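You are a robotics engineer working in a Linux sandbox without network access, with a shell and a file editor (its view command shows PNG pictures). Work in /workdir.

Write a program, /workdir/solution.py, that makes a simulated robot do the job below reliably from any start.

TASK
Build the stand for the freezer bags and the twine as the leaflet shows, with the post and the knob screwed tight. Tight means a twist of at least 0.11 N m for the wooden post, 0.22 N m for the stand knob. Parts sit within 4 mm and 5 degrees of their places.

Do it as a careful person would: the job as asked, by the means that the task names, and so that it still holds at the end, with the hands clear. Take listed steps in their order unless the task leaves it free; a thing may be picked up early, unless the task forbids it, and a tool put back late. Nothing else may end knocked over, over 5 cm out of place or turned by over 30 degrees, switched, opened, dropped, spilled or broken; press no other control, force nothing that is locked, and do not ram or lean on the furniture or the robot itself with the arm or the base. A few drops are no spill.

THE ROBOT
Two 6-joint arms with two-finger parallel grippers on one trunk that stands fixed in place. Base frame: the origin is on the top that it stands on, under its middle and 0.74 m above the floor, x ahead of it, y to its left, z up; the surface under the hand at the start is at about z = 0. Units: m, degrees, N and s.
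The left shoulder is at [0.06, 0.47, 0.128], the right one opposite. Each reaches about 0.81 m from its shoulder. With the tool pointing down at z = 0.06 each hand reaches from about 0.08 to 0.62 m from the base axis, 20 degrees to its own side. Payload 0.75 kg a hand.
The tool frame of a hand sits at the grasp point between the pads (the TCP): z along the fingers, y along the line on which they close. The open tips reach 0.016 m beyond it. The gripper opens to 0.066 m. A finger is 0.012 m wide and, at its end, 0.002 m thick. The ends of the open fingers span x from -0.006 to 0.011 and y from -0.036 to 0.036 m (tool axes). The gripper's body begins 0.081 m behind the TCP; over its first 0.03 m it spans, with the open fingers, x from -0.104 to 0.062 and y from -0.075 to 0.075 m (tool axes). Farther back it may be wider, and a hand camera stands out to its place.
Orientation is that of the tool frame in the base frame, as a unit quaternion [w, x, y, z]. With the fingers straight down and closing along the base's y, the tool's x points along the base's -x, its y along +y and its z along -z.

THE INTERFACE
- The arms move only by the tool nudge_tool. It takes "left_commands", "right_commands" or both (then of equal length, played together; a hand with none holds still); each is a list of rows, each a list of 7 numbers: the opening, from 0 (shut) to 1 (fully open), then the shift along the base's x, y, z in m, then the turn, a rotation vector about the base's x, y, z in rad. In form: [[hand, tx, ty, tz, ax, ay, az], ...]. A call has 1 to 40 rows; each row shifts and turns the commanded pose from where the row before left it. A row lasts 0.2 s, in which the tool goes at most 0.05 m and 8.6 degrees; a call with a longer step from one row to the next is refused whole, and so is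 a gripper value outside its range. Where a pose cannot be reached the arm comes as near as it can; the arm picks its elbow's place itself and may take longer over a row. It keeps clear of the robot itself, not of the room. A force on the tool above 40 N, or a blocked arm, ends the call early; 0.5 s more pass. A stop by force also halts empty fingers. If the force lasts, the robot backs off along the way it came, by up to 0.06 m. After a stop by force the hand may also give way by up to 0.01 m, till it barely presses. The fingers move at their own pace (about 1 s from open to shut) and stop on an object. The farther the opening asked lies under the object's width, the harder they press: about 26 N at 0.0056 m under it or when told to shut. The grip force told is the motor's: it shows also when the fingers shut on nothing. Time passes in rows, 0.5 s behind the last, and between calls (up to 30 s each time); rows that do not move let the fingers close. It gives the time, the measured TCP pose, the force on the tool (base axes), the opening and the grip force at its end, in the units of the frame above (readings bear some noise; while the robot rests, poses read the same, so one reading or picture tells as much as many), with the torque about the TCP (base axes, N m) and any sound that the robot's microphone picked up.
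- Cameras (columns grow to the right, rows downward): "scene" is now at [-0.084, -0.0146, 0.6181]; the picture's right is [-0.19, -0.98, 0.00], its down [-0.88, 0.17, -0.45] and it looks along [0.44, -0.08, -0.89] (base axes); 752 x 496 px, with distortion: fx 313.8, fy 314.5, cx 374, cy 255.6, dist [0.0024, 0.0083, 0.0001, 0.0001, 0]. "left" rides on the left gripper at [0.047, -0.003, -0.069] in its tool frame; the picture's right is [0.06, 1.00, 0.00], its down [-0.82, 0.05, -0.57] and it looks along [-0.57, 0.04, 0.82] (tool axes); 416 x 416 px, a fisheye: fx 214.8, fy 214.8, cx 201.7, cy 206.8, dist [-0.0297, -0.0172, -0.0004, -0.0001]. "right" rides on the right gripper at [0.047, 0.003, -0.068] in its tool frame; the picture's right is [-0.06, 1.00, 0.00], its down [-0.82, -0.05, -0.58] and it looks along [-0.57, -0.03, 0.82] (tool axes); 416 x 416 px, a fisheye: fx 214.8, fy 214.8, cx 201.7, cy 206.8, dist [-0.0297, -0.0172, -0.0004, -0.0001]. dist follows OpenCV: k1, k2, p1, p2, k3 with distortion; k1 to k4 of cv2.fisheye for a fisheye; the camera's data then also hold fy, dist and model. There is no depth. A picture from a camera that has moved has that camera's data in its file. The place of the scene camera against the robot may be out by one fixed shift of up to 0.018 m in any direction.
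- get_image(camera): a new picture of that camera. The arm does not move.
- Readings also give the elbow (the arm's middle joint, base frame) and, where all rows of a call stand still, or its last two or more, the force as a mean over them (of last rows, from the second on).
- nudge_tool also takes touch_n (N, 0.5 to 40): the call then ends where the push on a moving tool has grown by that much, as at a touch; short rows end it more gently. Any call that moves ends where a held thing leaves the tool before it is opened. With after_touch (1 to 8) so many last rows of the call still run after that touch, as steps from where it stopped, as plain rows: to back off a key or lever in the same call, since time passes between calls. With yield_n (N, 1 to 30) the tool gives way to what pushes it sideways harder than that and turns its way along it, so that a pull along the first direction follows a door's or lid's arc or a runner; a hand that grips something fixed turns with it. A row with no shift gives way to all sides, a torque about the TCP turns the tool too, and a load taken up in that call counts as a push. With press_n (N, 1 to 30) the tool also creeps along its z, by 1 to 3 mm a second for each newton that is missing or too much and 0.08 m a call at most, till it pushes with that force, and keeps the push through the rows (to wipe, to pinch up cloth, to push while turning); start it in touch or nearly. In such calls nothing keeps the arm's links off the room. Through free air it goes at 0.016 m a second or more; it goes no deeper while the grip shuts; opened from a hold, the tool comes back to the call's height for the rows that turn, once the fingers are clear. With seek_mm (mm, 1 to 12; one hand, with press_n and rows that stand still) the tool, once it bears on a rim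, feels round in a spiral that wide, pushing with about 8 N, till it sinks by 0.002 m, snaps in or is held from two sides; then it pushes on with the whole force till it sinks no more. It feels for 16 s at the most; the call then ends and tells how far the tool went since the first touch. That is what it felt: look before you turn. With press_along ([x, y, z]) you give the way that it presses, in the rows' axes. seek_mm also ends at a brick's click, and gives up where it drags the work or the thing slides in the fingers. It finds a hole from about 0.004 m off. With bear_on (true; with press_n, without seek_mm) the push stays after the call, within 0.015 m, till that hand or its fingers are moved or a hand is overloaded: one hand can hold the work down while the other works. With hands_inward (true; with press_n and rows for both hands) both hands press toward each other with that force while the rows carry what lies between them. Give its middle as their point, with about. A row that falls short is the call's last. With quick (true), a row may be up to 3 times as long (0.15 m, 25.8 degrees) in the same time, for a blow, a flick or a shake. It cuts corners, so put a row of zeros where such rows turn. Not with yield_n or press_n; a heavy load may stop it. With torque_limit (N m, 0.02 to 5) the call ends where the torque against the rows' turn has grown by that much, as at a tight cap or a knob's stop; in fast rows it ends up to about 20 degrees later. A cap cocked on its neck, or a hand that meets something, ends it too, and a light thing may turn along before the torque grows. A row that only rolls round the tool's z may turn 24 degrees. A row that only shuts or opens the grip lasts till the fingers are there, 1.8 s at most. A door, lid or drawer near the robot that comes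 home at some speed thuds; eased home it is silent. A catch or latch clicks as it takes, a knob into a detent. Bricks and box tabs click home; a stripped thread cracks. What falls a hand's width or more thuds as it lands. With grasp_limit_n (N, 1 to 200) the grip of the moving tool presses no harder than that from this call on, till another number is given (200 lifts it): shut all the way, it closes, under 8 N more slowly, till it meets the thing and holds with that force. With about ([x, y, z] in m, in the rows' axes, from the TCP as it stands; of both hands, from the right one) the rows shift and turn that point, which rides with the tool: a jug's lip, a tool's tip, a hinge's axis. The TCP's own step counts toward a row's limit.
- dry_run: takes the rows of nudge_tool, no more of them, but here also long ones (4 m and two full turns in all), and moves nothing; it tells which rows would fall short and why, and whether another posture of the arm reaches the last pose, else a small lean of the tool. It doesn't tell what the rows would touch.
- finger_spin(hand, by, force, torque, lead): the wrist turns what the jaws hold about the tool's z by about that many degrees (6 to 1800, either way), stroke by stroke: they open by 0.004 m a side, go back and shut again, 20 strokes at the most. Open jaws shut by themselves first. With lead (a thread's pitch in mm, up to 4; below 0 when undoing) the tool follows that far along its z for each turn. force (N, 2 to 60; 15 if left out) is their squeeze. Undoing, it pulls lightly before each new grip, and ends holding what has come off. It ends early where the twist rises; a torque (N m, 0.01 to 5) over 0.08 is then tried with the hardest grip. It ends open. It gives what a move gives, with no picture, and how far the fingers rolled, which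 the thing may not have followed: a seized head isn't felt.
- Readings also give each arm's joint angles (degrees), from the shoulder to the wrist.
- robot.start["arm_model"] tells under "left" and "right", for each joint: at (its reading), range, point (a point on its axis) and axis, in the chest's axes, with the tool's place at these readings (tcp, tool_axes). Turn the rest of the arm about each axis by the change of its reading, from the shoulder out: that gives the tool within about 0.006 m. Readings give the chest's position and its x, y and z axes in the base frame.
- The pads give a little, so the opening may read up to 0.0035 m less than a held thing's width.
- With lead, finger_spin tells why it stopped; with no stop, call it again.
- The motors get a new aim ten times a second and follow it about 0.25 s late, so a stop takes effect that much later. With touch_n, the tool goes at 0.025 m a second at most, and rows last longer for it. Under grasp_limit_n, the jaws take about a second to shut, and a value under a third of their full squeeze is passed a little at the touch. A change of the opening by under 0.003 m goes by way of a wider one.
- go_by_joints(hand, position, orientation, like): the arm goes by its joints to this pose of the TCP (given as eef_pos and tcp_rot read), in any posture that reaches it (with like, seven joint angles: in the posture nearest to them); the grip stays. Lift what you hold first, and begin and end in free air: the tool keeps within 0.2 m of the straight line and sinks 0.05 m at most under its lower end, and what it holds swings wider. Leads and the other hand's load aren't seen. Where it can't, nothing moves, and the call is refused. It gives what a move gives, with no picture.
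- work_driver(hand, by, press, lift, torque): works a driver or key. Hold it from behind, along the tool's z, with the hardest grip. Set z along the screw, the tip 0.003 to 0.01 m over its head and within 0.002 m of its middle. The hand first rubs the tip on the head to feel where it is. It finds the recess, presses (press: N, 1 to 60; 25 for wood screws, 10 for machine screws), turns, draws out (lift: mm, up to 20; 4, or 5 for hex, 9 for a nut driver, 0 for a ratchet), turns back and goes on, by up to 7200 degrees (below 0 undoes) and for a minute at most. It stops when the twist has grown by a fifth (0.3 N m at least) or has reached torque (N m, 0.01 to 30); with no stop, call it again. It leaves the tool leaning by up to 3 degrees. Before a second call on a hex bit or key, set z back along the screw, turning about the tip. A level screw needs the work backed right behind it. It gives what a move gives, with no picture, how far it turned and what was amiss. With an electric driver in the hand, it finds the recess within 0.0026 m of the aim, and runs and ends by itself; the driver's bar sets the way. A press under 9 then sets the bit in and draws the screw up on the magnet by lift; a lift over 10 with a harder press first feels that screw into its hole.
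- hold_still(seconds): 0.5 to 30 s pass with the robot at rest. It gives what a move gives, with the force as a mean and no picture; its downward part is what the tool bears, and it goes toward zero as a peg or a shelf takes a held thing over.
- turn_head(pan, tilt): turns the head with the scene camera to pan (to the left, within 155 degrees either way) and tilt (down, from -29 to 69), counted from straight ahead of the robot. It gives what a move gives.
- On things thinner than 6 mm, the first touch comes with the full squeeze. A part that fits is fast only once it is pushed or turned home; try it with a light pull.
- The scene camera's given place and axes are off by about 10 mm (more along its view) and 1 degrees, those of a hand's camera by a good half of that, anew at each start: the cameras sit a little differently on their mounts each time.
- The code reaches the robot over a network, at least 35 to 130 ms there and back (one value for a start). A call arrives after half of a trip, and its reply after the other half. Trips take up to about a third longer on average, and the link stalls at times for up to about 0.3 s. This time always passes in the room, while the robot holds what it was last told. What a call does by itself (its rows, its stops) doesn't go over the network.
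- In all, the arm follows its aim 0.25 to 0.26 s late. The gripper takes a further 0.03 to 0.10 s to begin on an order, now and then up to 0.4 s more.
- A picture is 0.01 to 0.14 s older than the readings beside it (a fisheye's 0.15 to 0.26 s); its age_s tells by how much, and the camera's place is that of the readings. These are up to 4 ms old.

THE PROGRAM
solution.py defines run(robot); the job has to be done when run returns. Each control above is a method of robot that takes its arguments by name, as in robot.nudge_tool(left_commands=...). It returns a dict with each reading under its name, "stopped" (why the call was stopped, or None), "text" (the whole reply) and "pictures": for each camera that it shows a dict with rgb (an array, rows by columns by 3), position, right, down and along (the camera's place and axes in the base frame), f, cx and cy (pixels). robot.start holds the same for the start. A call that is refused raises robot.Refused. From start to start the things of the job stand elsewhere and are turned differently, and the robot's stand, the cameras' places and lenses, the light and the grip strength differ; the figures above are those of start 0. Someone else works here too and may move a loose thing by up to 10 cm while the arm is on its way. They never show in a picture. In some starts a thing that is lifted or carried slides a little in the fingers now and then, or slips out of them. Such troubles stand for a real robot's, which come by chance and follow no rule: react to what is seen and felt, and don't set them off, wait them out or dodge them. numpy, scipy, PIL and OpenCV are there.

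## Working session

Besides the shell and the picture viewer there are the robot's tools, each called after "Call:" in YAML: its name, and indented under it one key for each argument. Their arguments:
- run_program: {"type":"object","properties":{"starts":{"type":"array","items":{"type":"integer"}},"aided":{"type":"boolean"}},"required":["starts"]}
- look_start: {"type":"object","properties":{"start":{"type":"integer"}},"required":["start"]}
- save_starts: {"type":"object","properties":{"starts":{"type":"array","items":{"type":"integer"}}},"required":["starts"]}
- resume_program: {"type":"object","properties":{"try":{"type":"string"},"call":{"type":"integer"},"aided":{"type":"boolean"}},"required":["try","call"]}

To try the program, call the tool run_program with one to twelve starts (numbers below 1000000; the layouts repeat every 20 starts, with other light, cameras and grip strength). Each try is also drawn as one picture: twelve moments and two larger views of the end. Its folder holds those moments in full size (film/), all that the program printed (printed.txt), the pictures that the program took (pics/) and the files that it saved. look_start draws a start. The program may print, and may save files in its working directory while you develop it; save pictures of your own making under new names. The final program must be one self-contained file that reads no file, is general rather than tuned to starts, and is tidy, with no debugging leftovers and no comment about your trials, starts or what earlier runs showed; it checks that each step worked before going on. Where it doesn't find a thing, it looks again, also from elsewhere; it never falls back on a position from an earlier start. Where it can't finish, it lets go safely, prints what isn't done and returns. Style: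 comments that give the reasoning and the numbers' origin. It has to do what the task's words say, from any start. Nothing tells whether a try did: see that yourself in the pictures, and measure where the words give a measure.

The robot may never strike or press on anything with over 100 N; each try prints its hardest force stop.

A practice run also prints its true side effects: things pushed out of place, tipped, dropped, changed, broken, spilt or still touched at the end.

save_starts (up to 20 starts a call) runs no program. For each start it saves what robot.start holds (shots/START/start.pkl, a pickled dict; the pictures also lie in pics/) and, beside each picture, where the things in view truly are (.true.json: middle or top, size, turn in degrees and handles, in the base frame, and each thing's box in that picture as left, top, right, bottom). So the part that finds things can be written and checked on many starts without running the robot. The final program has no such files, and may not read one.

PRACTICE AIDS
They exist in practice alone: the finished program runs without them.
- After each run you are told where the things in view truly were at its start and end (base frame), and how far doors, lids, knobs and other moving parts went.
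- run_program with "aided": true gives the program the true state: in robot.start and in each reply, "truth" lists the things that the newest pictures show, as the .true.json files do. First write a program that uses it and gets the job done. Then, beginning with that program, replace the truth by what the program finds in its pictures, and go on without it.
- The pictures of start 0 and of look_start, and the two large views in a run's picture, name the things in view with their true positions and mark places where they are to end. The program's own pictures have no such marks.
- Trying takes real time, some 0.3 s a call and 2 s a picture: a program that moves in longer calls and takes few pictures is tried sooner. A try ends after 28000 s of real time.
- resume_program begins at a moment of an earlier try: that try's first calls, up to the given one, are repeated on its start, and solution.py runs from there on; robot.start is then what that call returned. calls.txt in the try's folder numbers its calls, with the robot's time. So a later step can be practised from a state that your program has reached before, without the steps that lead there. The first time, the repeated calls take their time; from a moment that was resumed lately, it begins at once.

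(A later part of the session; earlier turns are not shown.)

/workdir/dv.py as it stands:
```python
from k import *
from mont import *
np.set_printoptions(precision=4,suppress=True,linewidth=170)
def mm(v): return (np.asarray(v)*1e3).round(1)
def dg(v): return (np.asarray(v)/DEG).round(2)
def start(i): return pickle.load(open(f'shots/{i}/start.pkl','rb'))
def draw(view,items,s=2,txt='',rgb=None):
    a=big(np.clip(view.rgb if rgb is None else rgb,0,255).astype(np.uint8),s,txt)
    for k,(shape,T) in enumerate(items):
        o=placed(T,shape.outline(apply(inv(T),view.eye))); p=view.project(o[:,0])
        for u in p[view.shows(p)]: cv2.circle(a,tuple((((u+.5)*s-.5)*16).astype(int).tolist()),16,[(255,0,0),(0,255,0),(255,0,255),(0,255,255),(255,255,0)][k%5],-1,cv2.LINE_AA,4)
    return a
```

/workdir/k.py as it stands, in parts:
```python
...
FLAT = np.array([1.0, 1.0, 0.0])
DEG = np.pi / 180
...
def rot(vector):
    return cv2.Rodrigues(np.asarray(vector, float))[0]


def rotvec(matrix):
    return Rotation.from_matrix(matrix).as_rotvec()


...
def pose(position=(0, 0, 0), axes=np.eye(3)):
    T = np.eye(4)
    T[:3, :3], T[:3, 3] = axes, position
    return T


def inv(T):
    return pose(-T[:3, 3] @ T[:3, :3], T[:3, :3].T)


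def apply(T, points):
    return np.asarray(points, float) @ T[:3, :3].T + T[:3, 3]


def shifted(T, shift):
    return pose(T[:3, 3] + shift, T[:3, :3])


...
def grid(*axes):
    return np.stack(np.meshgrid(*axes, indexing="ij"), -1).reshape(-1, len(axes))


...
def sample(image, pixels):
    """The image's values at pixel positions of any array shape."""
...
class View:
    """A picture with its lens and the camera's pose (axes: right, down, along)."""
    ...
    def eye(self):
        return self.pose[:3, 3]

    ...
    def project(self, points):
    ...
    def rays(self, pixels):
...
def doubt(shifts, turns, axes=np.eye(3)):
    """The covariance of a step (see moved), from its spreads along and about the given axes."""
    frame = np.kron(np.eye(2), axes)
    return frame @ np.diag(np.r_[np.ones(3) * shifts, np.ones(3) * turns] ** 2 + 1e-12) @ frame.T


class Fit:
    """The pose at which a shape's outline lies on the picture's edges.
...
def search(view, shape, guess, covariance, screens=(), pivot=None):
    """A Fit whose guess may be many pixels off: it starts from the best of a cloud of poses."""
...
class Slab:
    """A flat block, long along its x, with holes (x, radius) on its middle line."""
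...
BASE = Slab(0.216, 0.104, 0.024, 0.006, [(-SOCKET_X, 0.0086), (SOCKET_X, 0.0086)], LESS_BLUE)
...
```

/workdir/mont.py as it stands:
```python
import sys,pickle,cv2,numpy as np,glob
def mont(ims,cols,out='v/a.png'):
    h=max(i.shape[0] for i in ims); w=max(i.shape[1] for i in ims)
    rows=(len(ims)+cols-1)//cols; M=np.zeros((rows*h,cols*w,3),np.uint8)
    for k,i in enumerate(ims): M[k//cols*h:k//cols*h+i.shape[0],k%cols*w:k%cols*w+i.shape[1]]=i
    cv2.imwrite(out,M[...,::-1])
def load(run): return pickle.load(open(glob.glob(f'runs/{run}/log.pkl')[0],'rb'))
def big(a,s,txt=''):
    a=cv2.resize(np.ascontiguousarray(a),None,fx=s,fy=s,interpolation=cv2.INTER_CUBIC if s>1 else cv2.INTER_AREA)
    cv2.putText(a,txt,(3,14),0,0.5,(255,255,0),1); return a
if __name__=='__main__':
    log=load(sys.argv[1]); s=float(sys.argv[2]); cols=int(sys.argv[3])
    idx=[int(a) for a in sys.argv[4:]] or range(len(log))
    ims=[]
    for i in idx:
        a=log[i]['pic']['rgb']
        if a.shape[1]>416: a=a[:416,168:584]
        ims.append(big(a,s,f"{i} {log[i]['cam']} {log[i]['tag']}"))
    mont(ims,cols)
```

Call:
run_program:
  starts: [33,34,35,36,37,38,39,46]
  aided: true

```text
start 33: the program ran to its end; ended at 14 s after 9 calls; force stops 0; side effects: none; picture: runs/020_start33/film.png
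truly, at the start (base frame, m): marble base middle [0.261, 0.011, 0.02], turned 53.0 degrees; pointed rod middle [0.297, 0.312, 0.093], turned -92.0 degrees; pointed rod middle [0.294, 0.259, 0.093], turned -92.0 degrees; freezer bag roll middle [0.366, -0.157, 0.065], turned -16.0 degrees; twine spool middle [0.377, -0.271, 0.05], turned 98.0 degrees; wooden yoke middle [0.205, -0.295, 0.021], turned -90.0 degrees; wooden post middle [0.292, 0.199, 0.085], turned 88.0 degrees; stand knob middle [0.391, 0.274, 0.012], turned 101.0 degrees; bag stand leaflet middle [0.519, 0.009, 0.133], turned -93.0 degrees; post tray middle [0.254, 0.256, 0.017], turned -92.0 degrees; refill tray middle [0.255, -0.295, 0.01], turned -90.0 degrees
truly, at the end (base frame, m): marble base middle [0.261, 0.011, 0.02], turned 53.0 degrees; pointed rod middle [0.297, 0.312, 0.093], turned -92.0 degrees; pointed rod middle [0.294, 0.259, 0.093], turned -92.0 degrees; freezer bag roll middle [0.366, -0.157, 0.065], turned -16.0 degrees; twine spool middle [0.377, -0.271, 0.05], turned 98.0 degrees; wooden yoke middle [0.205, -0.295, 0.021], turned -90.0 degrees; wooden post middle [0.292, 0.199, 0.085], turned 88.0 degrees; stand knob middle [0.391, 0.274, 0.012], turned 101.0 degrees; post tray middle [0.254, 0.256, 0.017], turned -92.0 degrees; refill tray middle [0.255, -0.295, 0.01], turned -90.0 degrees; blue dish cloth middle [0.19, -0.748, 0.019], its own corners [[0.285, -0.809, 0.004], [0.238, -0.716, 0.002], [0.153, -0.657, 0.001], [0.149, -0.858, 0.002]], 26% lying open

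start 34: the program ran to its end; ended at 8 s after 9 calls; force stops 0; side effects: none; picture: runs/020_start34/film.png
truly, at the start (base frame, m): marble base middle [0.199, 0.061, 0.02], turned -29.0 degrees; pointed rod middle [0.337, 0.421, 0.093], turned -68.0 degrees; pointed rod middle [0.357, 0.372, 0.093], turned -68.0 degrees; freezer bag roll middle [0.167, -0.324, 0.065], turned -155.0 degrees; twine spool middle [0.377, -0.017, 0.05], turned 12.0 degrees; wooden yoke middle [0.295, -0.192, 0.021], turned -94.0 degrees; wooden post middle [0.38, 0.316, 0.085], turned 112.0 degrees; stand knob middle [0.401, 0.07, 0.012], turned -69.0 degrees; post tray middle [0.322, 0.353, 0.017], turned -68.0 degrees; blue dish cloth middle [0.24, -0.698, 0.019], its own corners [[0.335, -0.759, 0.004], [0.288, -0.667, 0.002], [0.203, -0.607, 0.001], [0.198, -0.808, 0.002]], 26% lying open; refill tray middle [0.344, -0.195, 0.01], turned -94.0 degrees
truly, at the end (base frame, m): marble base middle [0.199, 0.061, 0.02], turned -29.0 degrees; pointed rod middle [0.337, 0.421, 0.093], turned -68.0 degrees; pointed rod middle [0.357, 0.372, 0.093], turned -68.0 degrees; freezer bag roll middle [0.167, -0.324, 0.065], turned -155.0 degrees; twine spool middle [0.377, -0.017, 0.05], turned 12.0 degrees; wooden yoke middle [0.295, -0.192, 0.021], turned -94.0 degrees; wooden post middle [0.38, 0.316, 0.085], turned 112.0 degrees; stand knob middle [0.401, 0.07, 0.012], turned -69.0 degrees; post tray middle [0.322, 0.353, 0.017], turned -68.0 degrees; refill tray middle [0.344, -0.195, 0.01], turned -94.0 degrees; blue dish cloth middle [0.24, -0.698, 0.019], its own corners [[0.335, -0.759, 0.004], [0.288, -0.667, 0.002], [0.203, -0.607, 0.001], [0.198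, -0.808, 0.002]], 26% lying open

start 35: the program ran to its end; ended at 15 s after 9 calls; force stops 0; side effects: none; picture: runs/020_start35/film.png
truly, at the start (base frame, m): marble base middle [0.269, -0.069, 0.02], turned -133.0 degrees; pointed rod middle [0.294, 0.251, 0.093], turned -92.0 degrees; pointed rod middle [0.292, 0.197, 0.093], turned -92.0 degrees; freezer bag roll middle [0.092, -0.297, 0.065], turned -113.0 degrees; twine spool middle [0.393, -0.398, 0.05], turned 96.0 degrees; wooden yoke middle [0.205, -0.345, 0.021], turned -90.0 degrees; wooden post middle [0.291, 0.137, 0.085], turned 88.0 degrees; stand knob middle [0.385, 0.193, 0.012], turned 96.0 degrees; post tray middle [0.252, 0.194, 0.017], turned -92.0 degrees; bag stand leaflet middle [0.526, -0.046, 0.133], turned -90.0 degrees; refill tray middle [0.255, -0.345, 0.01], turned -90.0 degrees
truly, at the end (base frame, m): marble base middle [0.269, -0.069, 0.02], turned -133.0 degrees; pointed rod middle [0.294, 0.251, 0.093], turned -92.0 degrees; pointed rod middle [0.292, 0.197, 0.093], turned -92.0 degrees; freezer bag roll middle [0.092, -0.297, 0.065], turned -113.0 degrees; twine spool middle [0.393, -0.398, 0.05], turned 96.0 degrees; wooden yoke middle [0.205, -0.345, 0.021], turned -90.0 degrees; wooden post middle [0.291, 0.137, 0.085], turned 88.0 degrees; stand knob middle [0.385, 0.193, 0.012], turned 96.0 degrees; refill tray middle [0.255, -0.345, 0.01], turned -90.0 degrees; post tray middle [0.252, 0.194, 0.017], turned -92.0 degrees

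start 36: the program ran to its end; ended at 15 s after 9 calls; force stops 0; side effects: none; picture: runs/020_start36/film.png
truly, at the start (base frame, m): marble base middle [0.231, -0.021, 0.02], turned -144.0 degrees; pointed rod middle [0.323, 0.29, 0.093], turned -86.0 degrees; pointed rod middle [0.327, 0.236, 0.093], turned -86.0 degrees; freezer bag roll middle [0.281, -0.203, 0.07], turned -102.0 degrees; twine spool middle [0.373, -0.226, 0.05], turned -39.0 degrees; wooden yoke middle [0.205, -0.289, 0.021], turned -84.0 degrees; wooden post middle [0.332, 0.177, 0.085], turned 94.0 degrees; stand knob middle [0.327, 0.398, 0.012], turned -45.0 degrees; post tray middle [0.288, 0.229, 0.017], turned -86.0 degrees; bag stand leaflet middle [0.532, -0.108, 0.133], turned -92.0 degrees; refill tray middle [0.255, -0.284, 0.01], turned -84.0 degrees
truly, at the end (base frame, m): marble base middle [0.231, -0.021, 0.02], turned -144.0 degrees; pointed rod middle [0.323, 0.29, 0.093], turned -86.0 degrees; pointed rod middle [0.327, 0.236, 0.093], turned -86.0 degrees; freezer bag roll middle [0.281, -0.203, 0.07], turned -102.0 degrees; twine spool middle [0.373, -0.226, 0.05], turned -39.0 degrees; wooden yoke middle [0.205, -0.289, 0.021], turned -84.0 degrees; wooden post middle [0.332, 0.177, 0.085], turned 94.0 degrees; stand knob middle [0.327, 0.398, 0.012], turned -45.0 degrees; refill tray middle [0.255, -0.284, 0.01], turned -84.0 degrees; post tray middle [0.288, 0.229, 0.017], turned -86.0 degrees; blue dish cloth middle [0.19, -0.748, 0.019], its own corners [[0.285, -0.809, 0.004], [0.238, -0.717, 0.002], [0.153, -0.657, 0.001], [0.148, -0.858, 0.002]], 26% lying open; bag stand leaflet middle [0.532, -0.108, 0.133], turned -92.0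 degrees

start 37: the program ran to its end; ended at 15 s after 9 calls; force stops 0; side effects: none; picture: runs/020_start37/film.png
truly, at the start (base frame, m): marble base middle [0.286, 0.041, 0.02], turned 27.0 degrees; pointed rod middle [0.35, 0.365, 0.093], turned -85.0 degrees; pointed rod middle [0.354, 0.311, 0.093], turned -85.0 degrees; freezer bag roll middle [0.376, -0.376, 0.065], turned 72.0 degrees; twine spool middle [0.16, -0.127, 0.05], turned 14.0 degrees; wooden yoke middle [0.273, -0.207, 0.021], turned -87.0 degrees; wooden post middle [0.36, 0.251, 0.085], turned 95.0 degrees; stand knob middle [0.178, 0.22, 0.012], turned 106.0 degrees; refill tray middle [0.323, -0.204, 0.01], turned -87.0 degrees; post tray middle [0.315, 0.303, 0.017], turned -85.0 degrees; bag stand leaflet middle [0.566, 0.102, 0.133], turned -97.0 degrees
truly, at the end (base frame, m): marble base middle [0.286, 0.041, 0.02], turned 27.0 degrees; pointed rod middle [0.35, 0.365, 0.093], turned -85.0 degrees; pointed rod middle [0.354, 0.311, 0.093], turned -85.0 degrees; freezer bag roll middle [0.376, -0.376, 0.065], turned 72.0 degrees; twine spool middle [0.16, -0.127, 0.05], turned 14.0 degrees; wooden yoke middle [0.273, -0.207, 0.021], turned -87.0 degrees; wooden post middle [0.36, 0.251, 0.085], turned 95.0 degrees; stand knob middle [0.178, 0.22, 0.012], turned 106.0 degrees; post tray middle [0.315, 0.303, 0.017], turned -85.0 degrees; refill tray middle [0.323, -0.204, 0.01], turned -87.0 degrees; blue dish cloth middle [0.24, -0.698, 0.019], its own corners [[0.335, -0.759, 0.004], [0.288, -0.667, 0.002], [0.203, -0.607, 0.001], [0.198, -0.808, 0.002]], 26% lying open

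start 38: the program ran to its end; ended at 14 s after 9 calls; force stops 0; side effects: none; picture: runs/020_start38/film.png
truly, at the start (base frame, m): marble base middle [0.322, -0.071, 0.02], turned -80.0 degrees; pointed rod middle [0.377, 0.263, 0.093], turned -80.0 degrees; pointed rod middle [0.386, 0.21, 0.093], turned -80.0 degrees; freezer bag roll middle [0.433, -0.408, 0.065], turned 82.0 degrees; twine spool middle [0.152, -0.13, 0.05], turned 137.0 degrees; wooden yoke middle [0.266, -0.361, 0.021], turned -96.0 degrees; wooden post middle [0.396, 0.151, 0.085], turned 100.0 degrees; stand knob middle [0.153, -0.018, 0.012], turned -176.0 degrees; post tray middle [0.348, 0.2, 0.017], turned -80.0 degrees; bag stand leaflet middle [0.584, -0.164, 0.133], turned -86.0 degrees; refill tray middle [0.316, -0.366, 0.01], turned -96.0 degrees
truly, at the end (base frame, m): marble base middle [0.322, -0.071, 0.02], turned -80.0 degrees; pointed rod middle [0.377, 0.263, 0.093], turned -80.0 degrees; pointed rod middle [0.386, 0.21, 0.093], turned -80.0 degrees; freezer bag roll middle [0.433, -0.408, 0.065], turned 82.0 degrees; twine spool middle [0.152, -0.13, 0.05], turned 137.0 degrees; wooden yoke middle [0.266, -0.361, 0.021], turned -96.0 degrees; wooden post middle [0.396, 0.151, 0.085], turned 100.0 degrees; stand knob middle [0.153, -0.018, 0.012], turned -176.0 degrees; refill tray middle [0.316, -0.366, 0.01], turned -96.0 degrees; post tray middle [0.348, 0.2, 0.017], turned -80.0 degrees; bag stand leaflet middle [0.584, -0.164, 0.133], turned -86.0 degrees

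start 39: the program ran to its end; ended at 15 s after 9 calls; force stops 0; side effects: none; picture: runs/020_start39/film.png
truly, at the start (base frame, m): marble base middle [0.218, -0.001, 0.02], turned -159.0 degrees; pointed rod middle [0.302, 0.285, 0.093], turned -77.0 degrees; pointed rod middle [0.314, 0.232, 0.093], turned -77.0 degrees; freezer bag roll middle [0.276, -0.155, 0.065], turned 59.0 degrees; twine spool middle [0.127, -0.189, 0.05], turned -3.0 degrees; wooden yoke middle [0.211, -0.307, 0.021], turned -93.0 degrees; wooden post middle [0.328, 0.174, 0.085], turned 103.0 degrees; stand knob middle [0.284, 0.394, 0.012], turned 89.0 degrees; bag stand leaflet middle [0.505, -0.02, 0.133], turned -91.0 degrees; post tray middle [0.276, 0.219, 0.017], turned -77.0 degrees; refill tray middle [0.261, -0.31, 0.01], turned -93.0 degrees
truly, at the end (base frame, m): marble base middle [0.218, -0.001, 0.02], turned -159.0 degrees; pointed rod middle [0.302, 0.285, 0.093], turned -77.0 degrees; pointed rod middle [0.314, 0.232, 0.093], turned -77.0 degrees; freezer bag roll middle [0.276, -0.155, 0.065], turned 59.0 degrees; twine spool middle [0.127, -0.189, 0.05], turned -3.0 degrees; wooden yoke middle [0.211, -0.307, 0.021], turned -93.0 degrees; wooden post middle [0.328, 0.174, 0.085], turned 103.0 degrees; stand knob middle [0.284, 0.394, 0.012], turned 89.0 degrees; refill tray middle [0.261, -0.31, 0.01], turned -93.0 degrees; post tray middle [0.276, 0.219, 0.017], turned -77.0 degrees; blue dish cloth middle [0.19, -0.748, 0.019], its own corners [[0.285, -0.809, 0.004], [0.238, -0.717, 0.002], [0.153, -0.657, 0.001], [0.148, -0.858, 0.002]], 26% lying open

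start 46: the program ran to its end; ended at 15 s after 9 calls; force stops 0; side effects: none; picture: runs/020_start46/film.png
truly, at the start (base frame, m): marble base middle [0.169, 0.029, 0.02], turned 75.0 degrees; pointed rod middle [0.236, 0.328, 0.093], turned -95.0 degrees; pointed rod middle [0.231, 0.274, 0.093], turned -95.0 degrees; freezer bag roll middle [-0.073, -0.171, 0.065], turned -53.0 degrees; twine spool middle [0.237, -0.259, 0.054], turned -8.0 degrees; wooden yoke middle [0.138, -0.236, 0.021], turned -93.0 degrees; wooden post middle [0.225, 0.215, 0.085], turned 85.0 degrees; stand knob middle [0.369, 0.447, 0.012], turned 179.0 degrees; bag stand leaflet middle [0.422, -0.019, 0.133], turned -86.0 degrees; post tray middle [0.19, 0.274, 0.017], turned -95.0 degrees; refill tray middle [0.188, -0.239, 0.01], turned -93.0 degrees
truly, at the end (base frame, m): marble base middle [0.169, 0.029, 0.02], turned 75.0 degrees; pointed rod middle [0.236, 0.328, 0.093], turned -95.0 degrees; pointed rod middle [0.231, 0.274, 0.093], turned -95.0 degrees; freezer bag roll middle [-0.073, -0.171, 0.065], turned -53.0 degrees; twine spool middle [0.237, -0.259, 0.054], turned -8.0 degrees; wooden yoke middle [0.138, -0.236, 0.021], turned -93.0 degrees; wooden post middle [0.225, 0.215, 0.085], turned 85.0 degrees; stand knob middle [0.369, 0.447, 0.012], turned 179.0 degrees; post tray middle [0.19, 0.274, 0.017], turned -95.0 degrees; refill tray middle [0.188, -0.239, 0.01], turned -93.0 degrees; blue dish cloth middle [0.09, -0.698, 0.019], its own corners [[0.185, -0.759, 0.004], [0.138, -0.667, 0.002], [0.053, -0.607, 0.001], [0.049, -0.808, 0.002]], 26% lying open
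```

```bash
cd /workdir; python3 -c "
from mont import *
fs=sorted(glob.glob('runs/019_*')+glob.glob('runs/020_*'))
mont([big(load(f[5:])[0]['pic']['rgb'][20:400,76:676],.66,f[9:]) for f in fs],4)"
```

```text
(no output)
```

View /workdir/v/a.png

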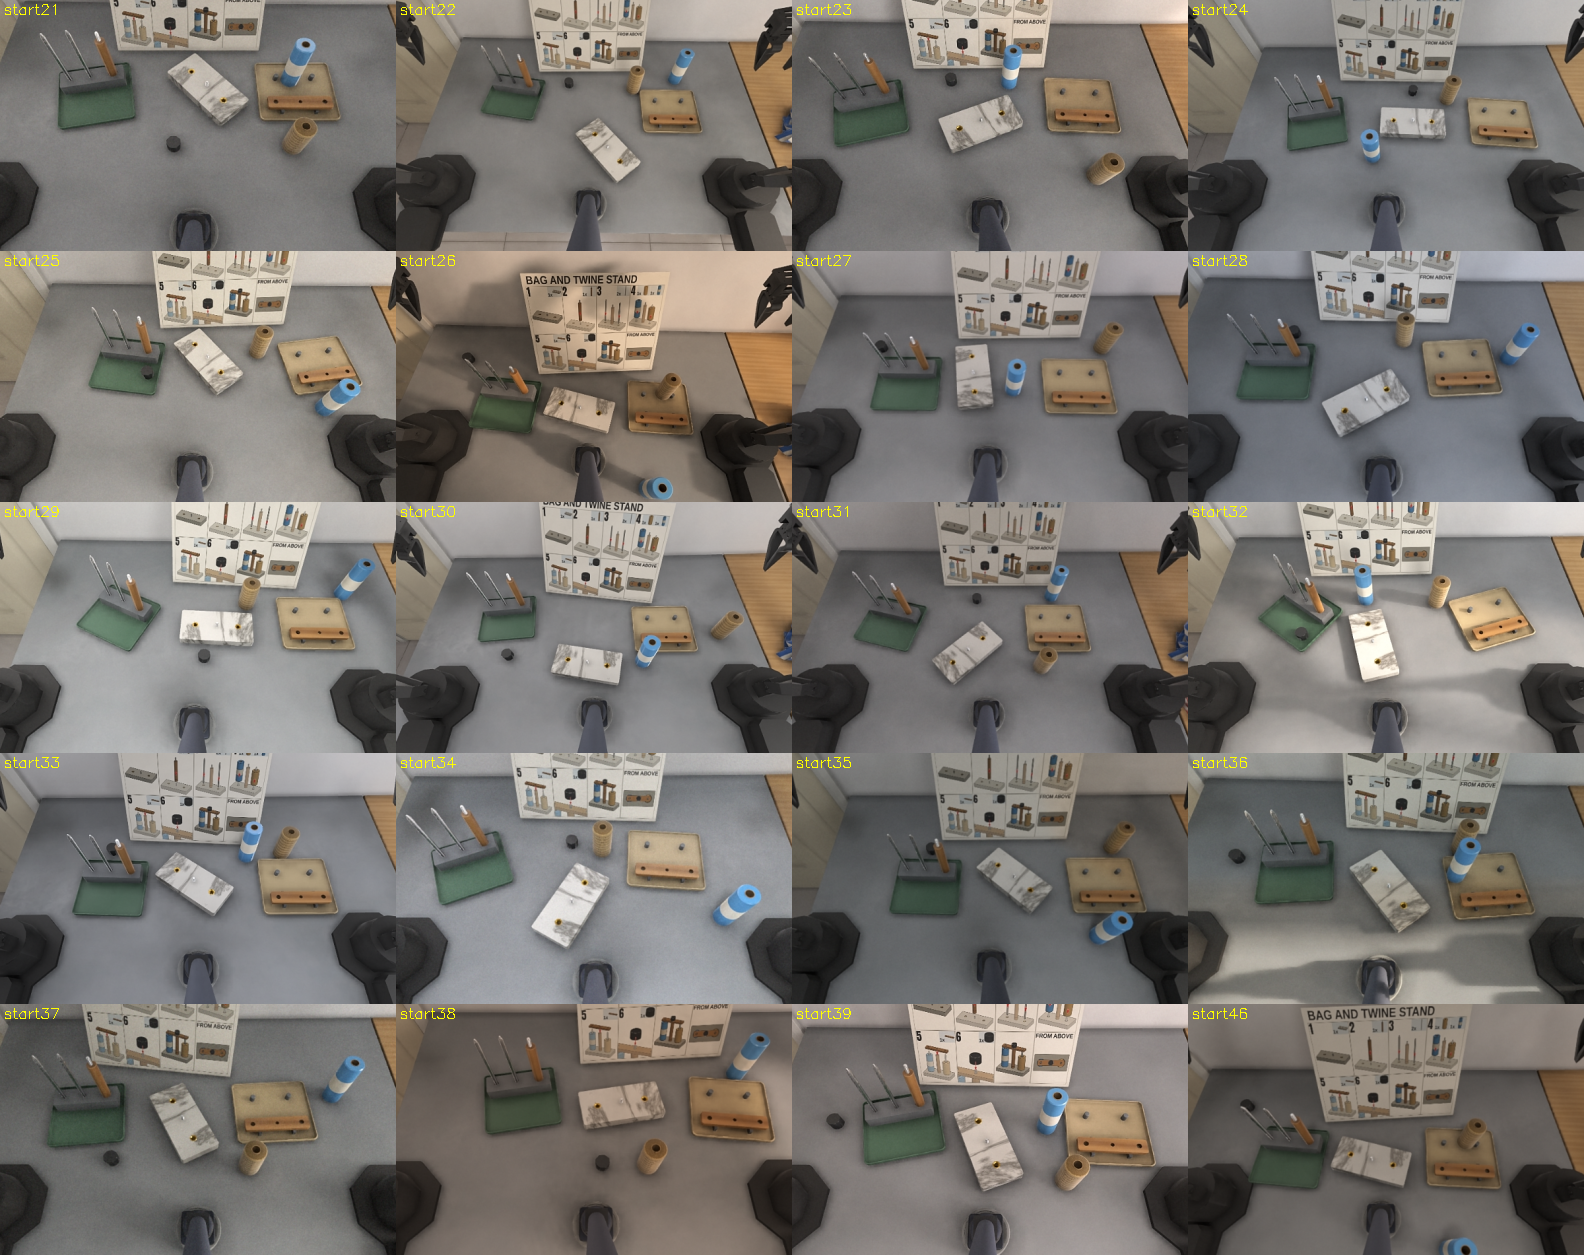

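```bash
cd /workdir && cat > t7.py <<'E'
from dv import *
L={l['tag']:l for l in load('018_start0')}
def V(tag):
    l=L[tag]; v=View(l['pic']); v.pose=l['pose']; return v
PT=pose([.312,.208,0],rot(Z*-80*DEG)); RT=pose([.322,-.368,0],rot(Z*-96*DEG)); LT=pose([.591,-.084,0],rot(Z*-91*DEG))@pose([0,-.0965,0],rot(X*62*DEG))
items=[(Slab(.2,.19,.010,.012),PT),(Slab(.17,.036,.03,.003),PT@pose([0,.04,.004])),(Slab(.21,.19,.010,.012),RT),(Slab(.42,.297,.0001,.003),LT)]
ims=[]
for tag in ['rack','refill','stud','knobheld','knobside']:
    v=V(tag); it=[]
    for s,T in items:
        f=Fit(v,s,T,doubt(.003,.005)); it.append((s,f.pose))
    ims.append(draw(v,it,1.3,tag))
l=load('018_start0')[-1]; v=View(l['pic']); v.pose=l['pose']
f=Fit(v,items[3][0],LT,doubt(.01,.03),reach=10); print(f.support,mm((inv(LT)@f.pose)[:3,3]),dg(rotvec((inv(LT)@f.pose)[:3,:3])))
ims.append(draw(v,[(items[3][0],f.pose)],1.3)[:540,220:760])
mont(ims,3)
E
python3 t7.py
```

```text
0.4243109521939773 [  5.9  -4.5 -24.2] [ 2.4  -2.35  4.86]
```

View /workdir/v/a.png

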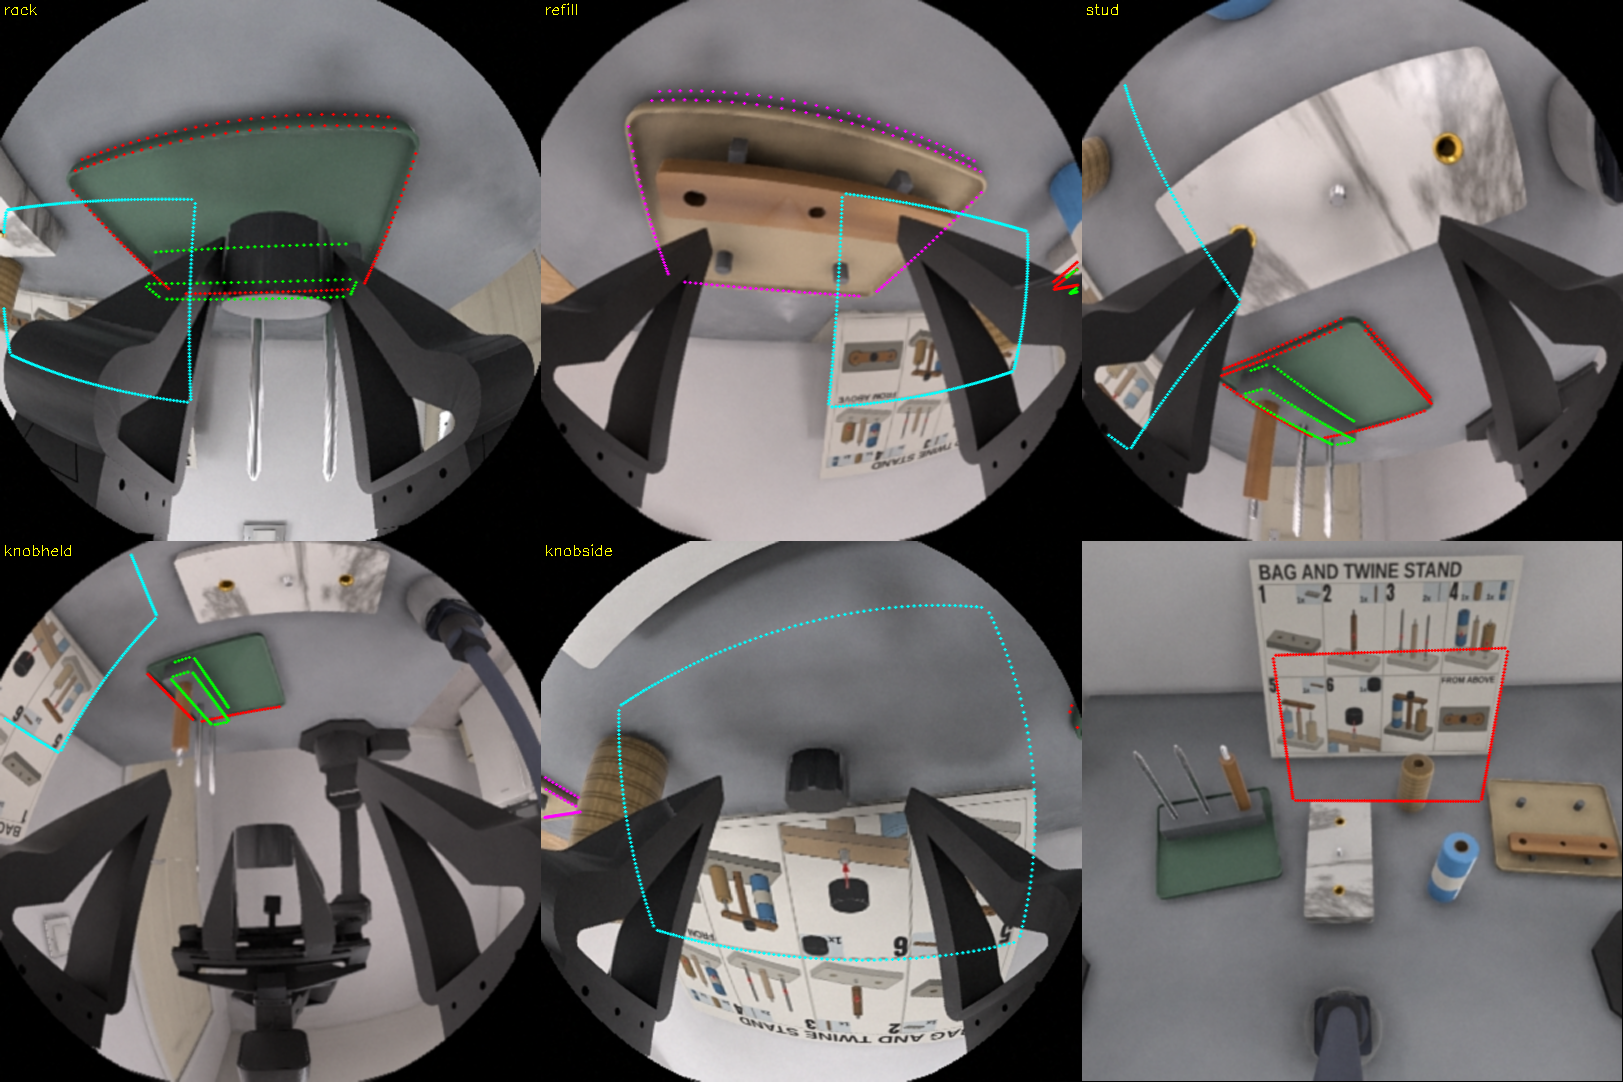

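```bash
cd /workdir && cat > t7.py <<'E'
from dv import *
l=load('018_start0')[-1]; v=View(l['pic']); v.pose=l['pose']
for (x,y),z in (((1271,757),0),((1489,756),0),((1250,559),.265),((1523,555),.265),((1161,820),.034),((1268,803),.034),((1161,838),.004),((1270,820),.004),((1263,792),.034),((1521,801),.02),((1579,804),.02)):
    p=np.array([(x-1082+220+.5)/1.3-.5,(y-541+.5)/1.3-.5]); r=v.rays(p[None])[0]; w=v.eye+r*(z-v.eye[2])/r[2]; print(mm(w),mm(apply(inv(pose([.312,.208,0],rot(Z*-80*DEG))),w)),mm(apply(inv(pose([.322,-.368,0],rot(Z*-96*DEG))),w)))
S={}
for f in sorted(glob.glob('runs/019_*')+glob.glob('runs/020_*')):
    l=load(f[5:])[0]; v=View(l['pic']); T={t['name']:t for t in l['truth']}
    P=lambda n: pose(np.array(T[n]['centre'])*FLAT+Z*T[n]['foot_top_z'][0],rot(Z*T[n]['yaw']*DEG))
    b=shifted(P('marble base'),Z*.002); fit=search(v,BASE,b,doubt([.015,.015,.01],.015)); v.pose=b@inv(fit.pose)@v.pose
    tone=np.log(v.rgb+4); tab=np.median(sample(tone,v.project(grid(np.arange(0,.5,.02),np.arange(-.45,.45,.02),[0]))),0); tone-=tab
    F=np.dstack([tone.mean(-1),tone[...,0]-tone[...,1],tone[...,2]-tone[...,1]])
    ax=lambda *z:np.outer(z,Z)
    for n,k,pts in (('marble base','',grid(np.linspace(-.09,.09,7),[-.03,.03],[.026])),('wooden post','',ax(.05,.07,.09,.11)),('wooden yoke','',grid([-.045,-.03,-.02,.02,.03,.045],[0],[.01])),('freezer bag roll','',ax(.015,.025,.1,.11,.105)),('twine spool','',ax(.02,.04,.06)),('stand knob','',ax(.012)),('post tray','',grid([-.06,0,.06],[-.06,-.03],[.004])),('refill tray','',grid([-.08,0,.08],[.0,.07],[.004])),('bag stand leaflet','',grid(np.linspace(-.2,.2,20),[-.092],[.008]))):
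        if n in T: S.setdefault(n,[]).append(np.median(sample(F,v.project(apply(P(n),pts))),0))
for n,a in S.items():
    a=np.array(a); print(n.ljust(18),*[np.percentile(a[:,k],[0,10,50,90,100]).round(2) for k in range(3)])
E
python3 t7.py
```

```text
[426.7 129.7   0. ] [97.  99.4  0. ] [-505.9   52.1    0. ]
[ 455. -286.    0.] [511.3  55.    0. ] [-95.4 123.7   0. ]
[556.5 136.1 265. ] [113.2 228.3 265. ] [-525.9  180.6  265. ]
[ 598.4 -263.7  265. ] [514.3 200.1 265. ] [-132.6  264.   265. ]
[253.1 281.8  34. ] [-82.9 -45.1  34. ] [-639.1 -136.4   34. ]
[297.  112.7  34. ] [ 91.2 -31.3  34. ] [-475.5  -75.1   34. ]
[236.7 289.6   4. ] [-93.4 -60.    4. ] [-645.1 -153.6    4. ]
[283.  112.2   4. ] [ 89.4 -45.2   4. ] [-473.5  -88.9    4. ]
[319.1 124.2  34. ] [83.8 -7.5 34. ] [-489.2  -54.3   34. ]
[ 337.1 -322.9   20. ] [527.2 -67.5  20. ] [-46.4  10.3  20. ]
[ 336.6 -423.6   20. ] [626.3 -85.5  20. ] [53.8 20.3 20. ]
marble base        [0.38 0.41 0.45 0.5  0.56] [-0.07 -0.    0.02  0.03  0.04] [-0.06 -0.03 -0.02 -0.01  0.05]
wooden post        [-0.51 -0.45 -0.37 -0.22  0.02] [0.27 0.31 0.33 0.34 0.35] [-0.5  -0.49 -0.47 -0.45 -0.42]
wooden yoke        [-0.34 -0.29 -0.22 -0.14 -0.01] [0.25 0.27 0.32 0.33 0.37] [-0.44 -0.43 -0.39 -0.33 -0.27]
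freezer bag roll   [-0.45 -0.09  0.13  0.21  0.23] [-0.45 -0.45 -0.42 -0.13  0.1 ] [-0.1   0.12  0.27  0.3   0.33]
twine spool        [-0.34 -0.32 -0.17 -0.08  0.  ] [-0.19  0.14  0.17  0.19  0.21] [-0.38 -0.35 -0.31 -0.25  0.17]
stand knob         [-0.95 -0.82 -0.7  -0.56 -0.5 ] [-0.11 -0.03 -0.    0.02  0.04] [-0.01  0.    0.02  0.03  0.09]
post tray          [-0.45 -0.36 -0.33 -0.27 -0.26] [-0.35 -0.26 -0.24 -0.22 -0.21] [-0.17 -0.17 -0.15 -0.14 -0.11]
refill tray        [0.   0.08 0.14 0.21 0.26] [0.05 0.1  0.11 0.12 0.14] [-0.25 -0.24 -0.22 -0.19 -0.17]
bag stand leaflet  [0.28 0.28 0.3  0.32 0.33] [0.01 0.01 0.01 0.01 0.01] [-0.04 -0.04 -0.04 -0.03 -0.03]
```

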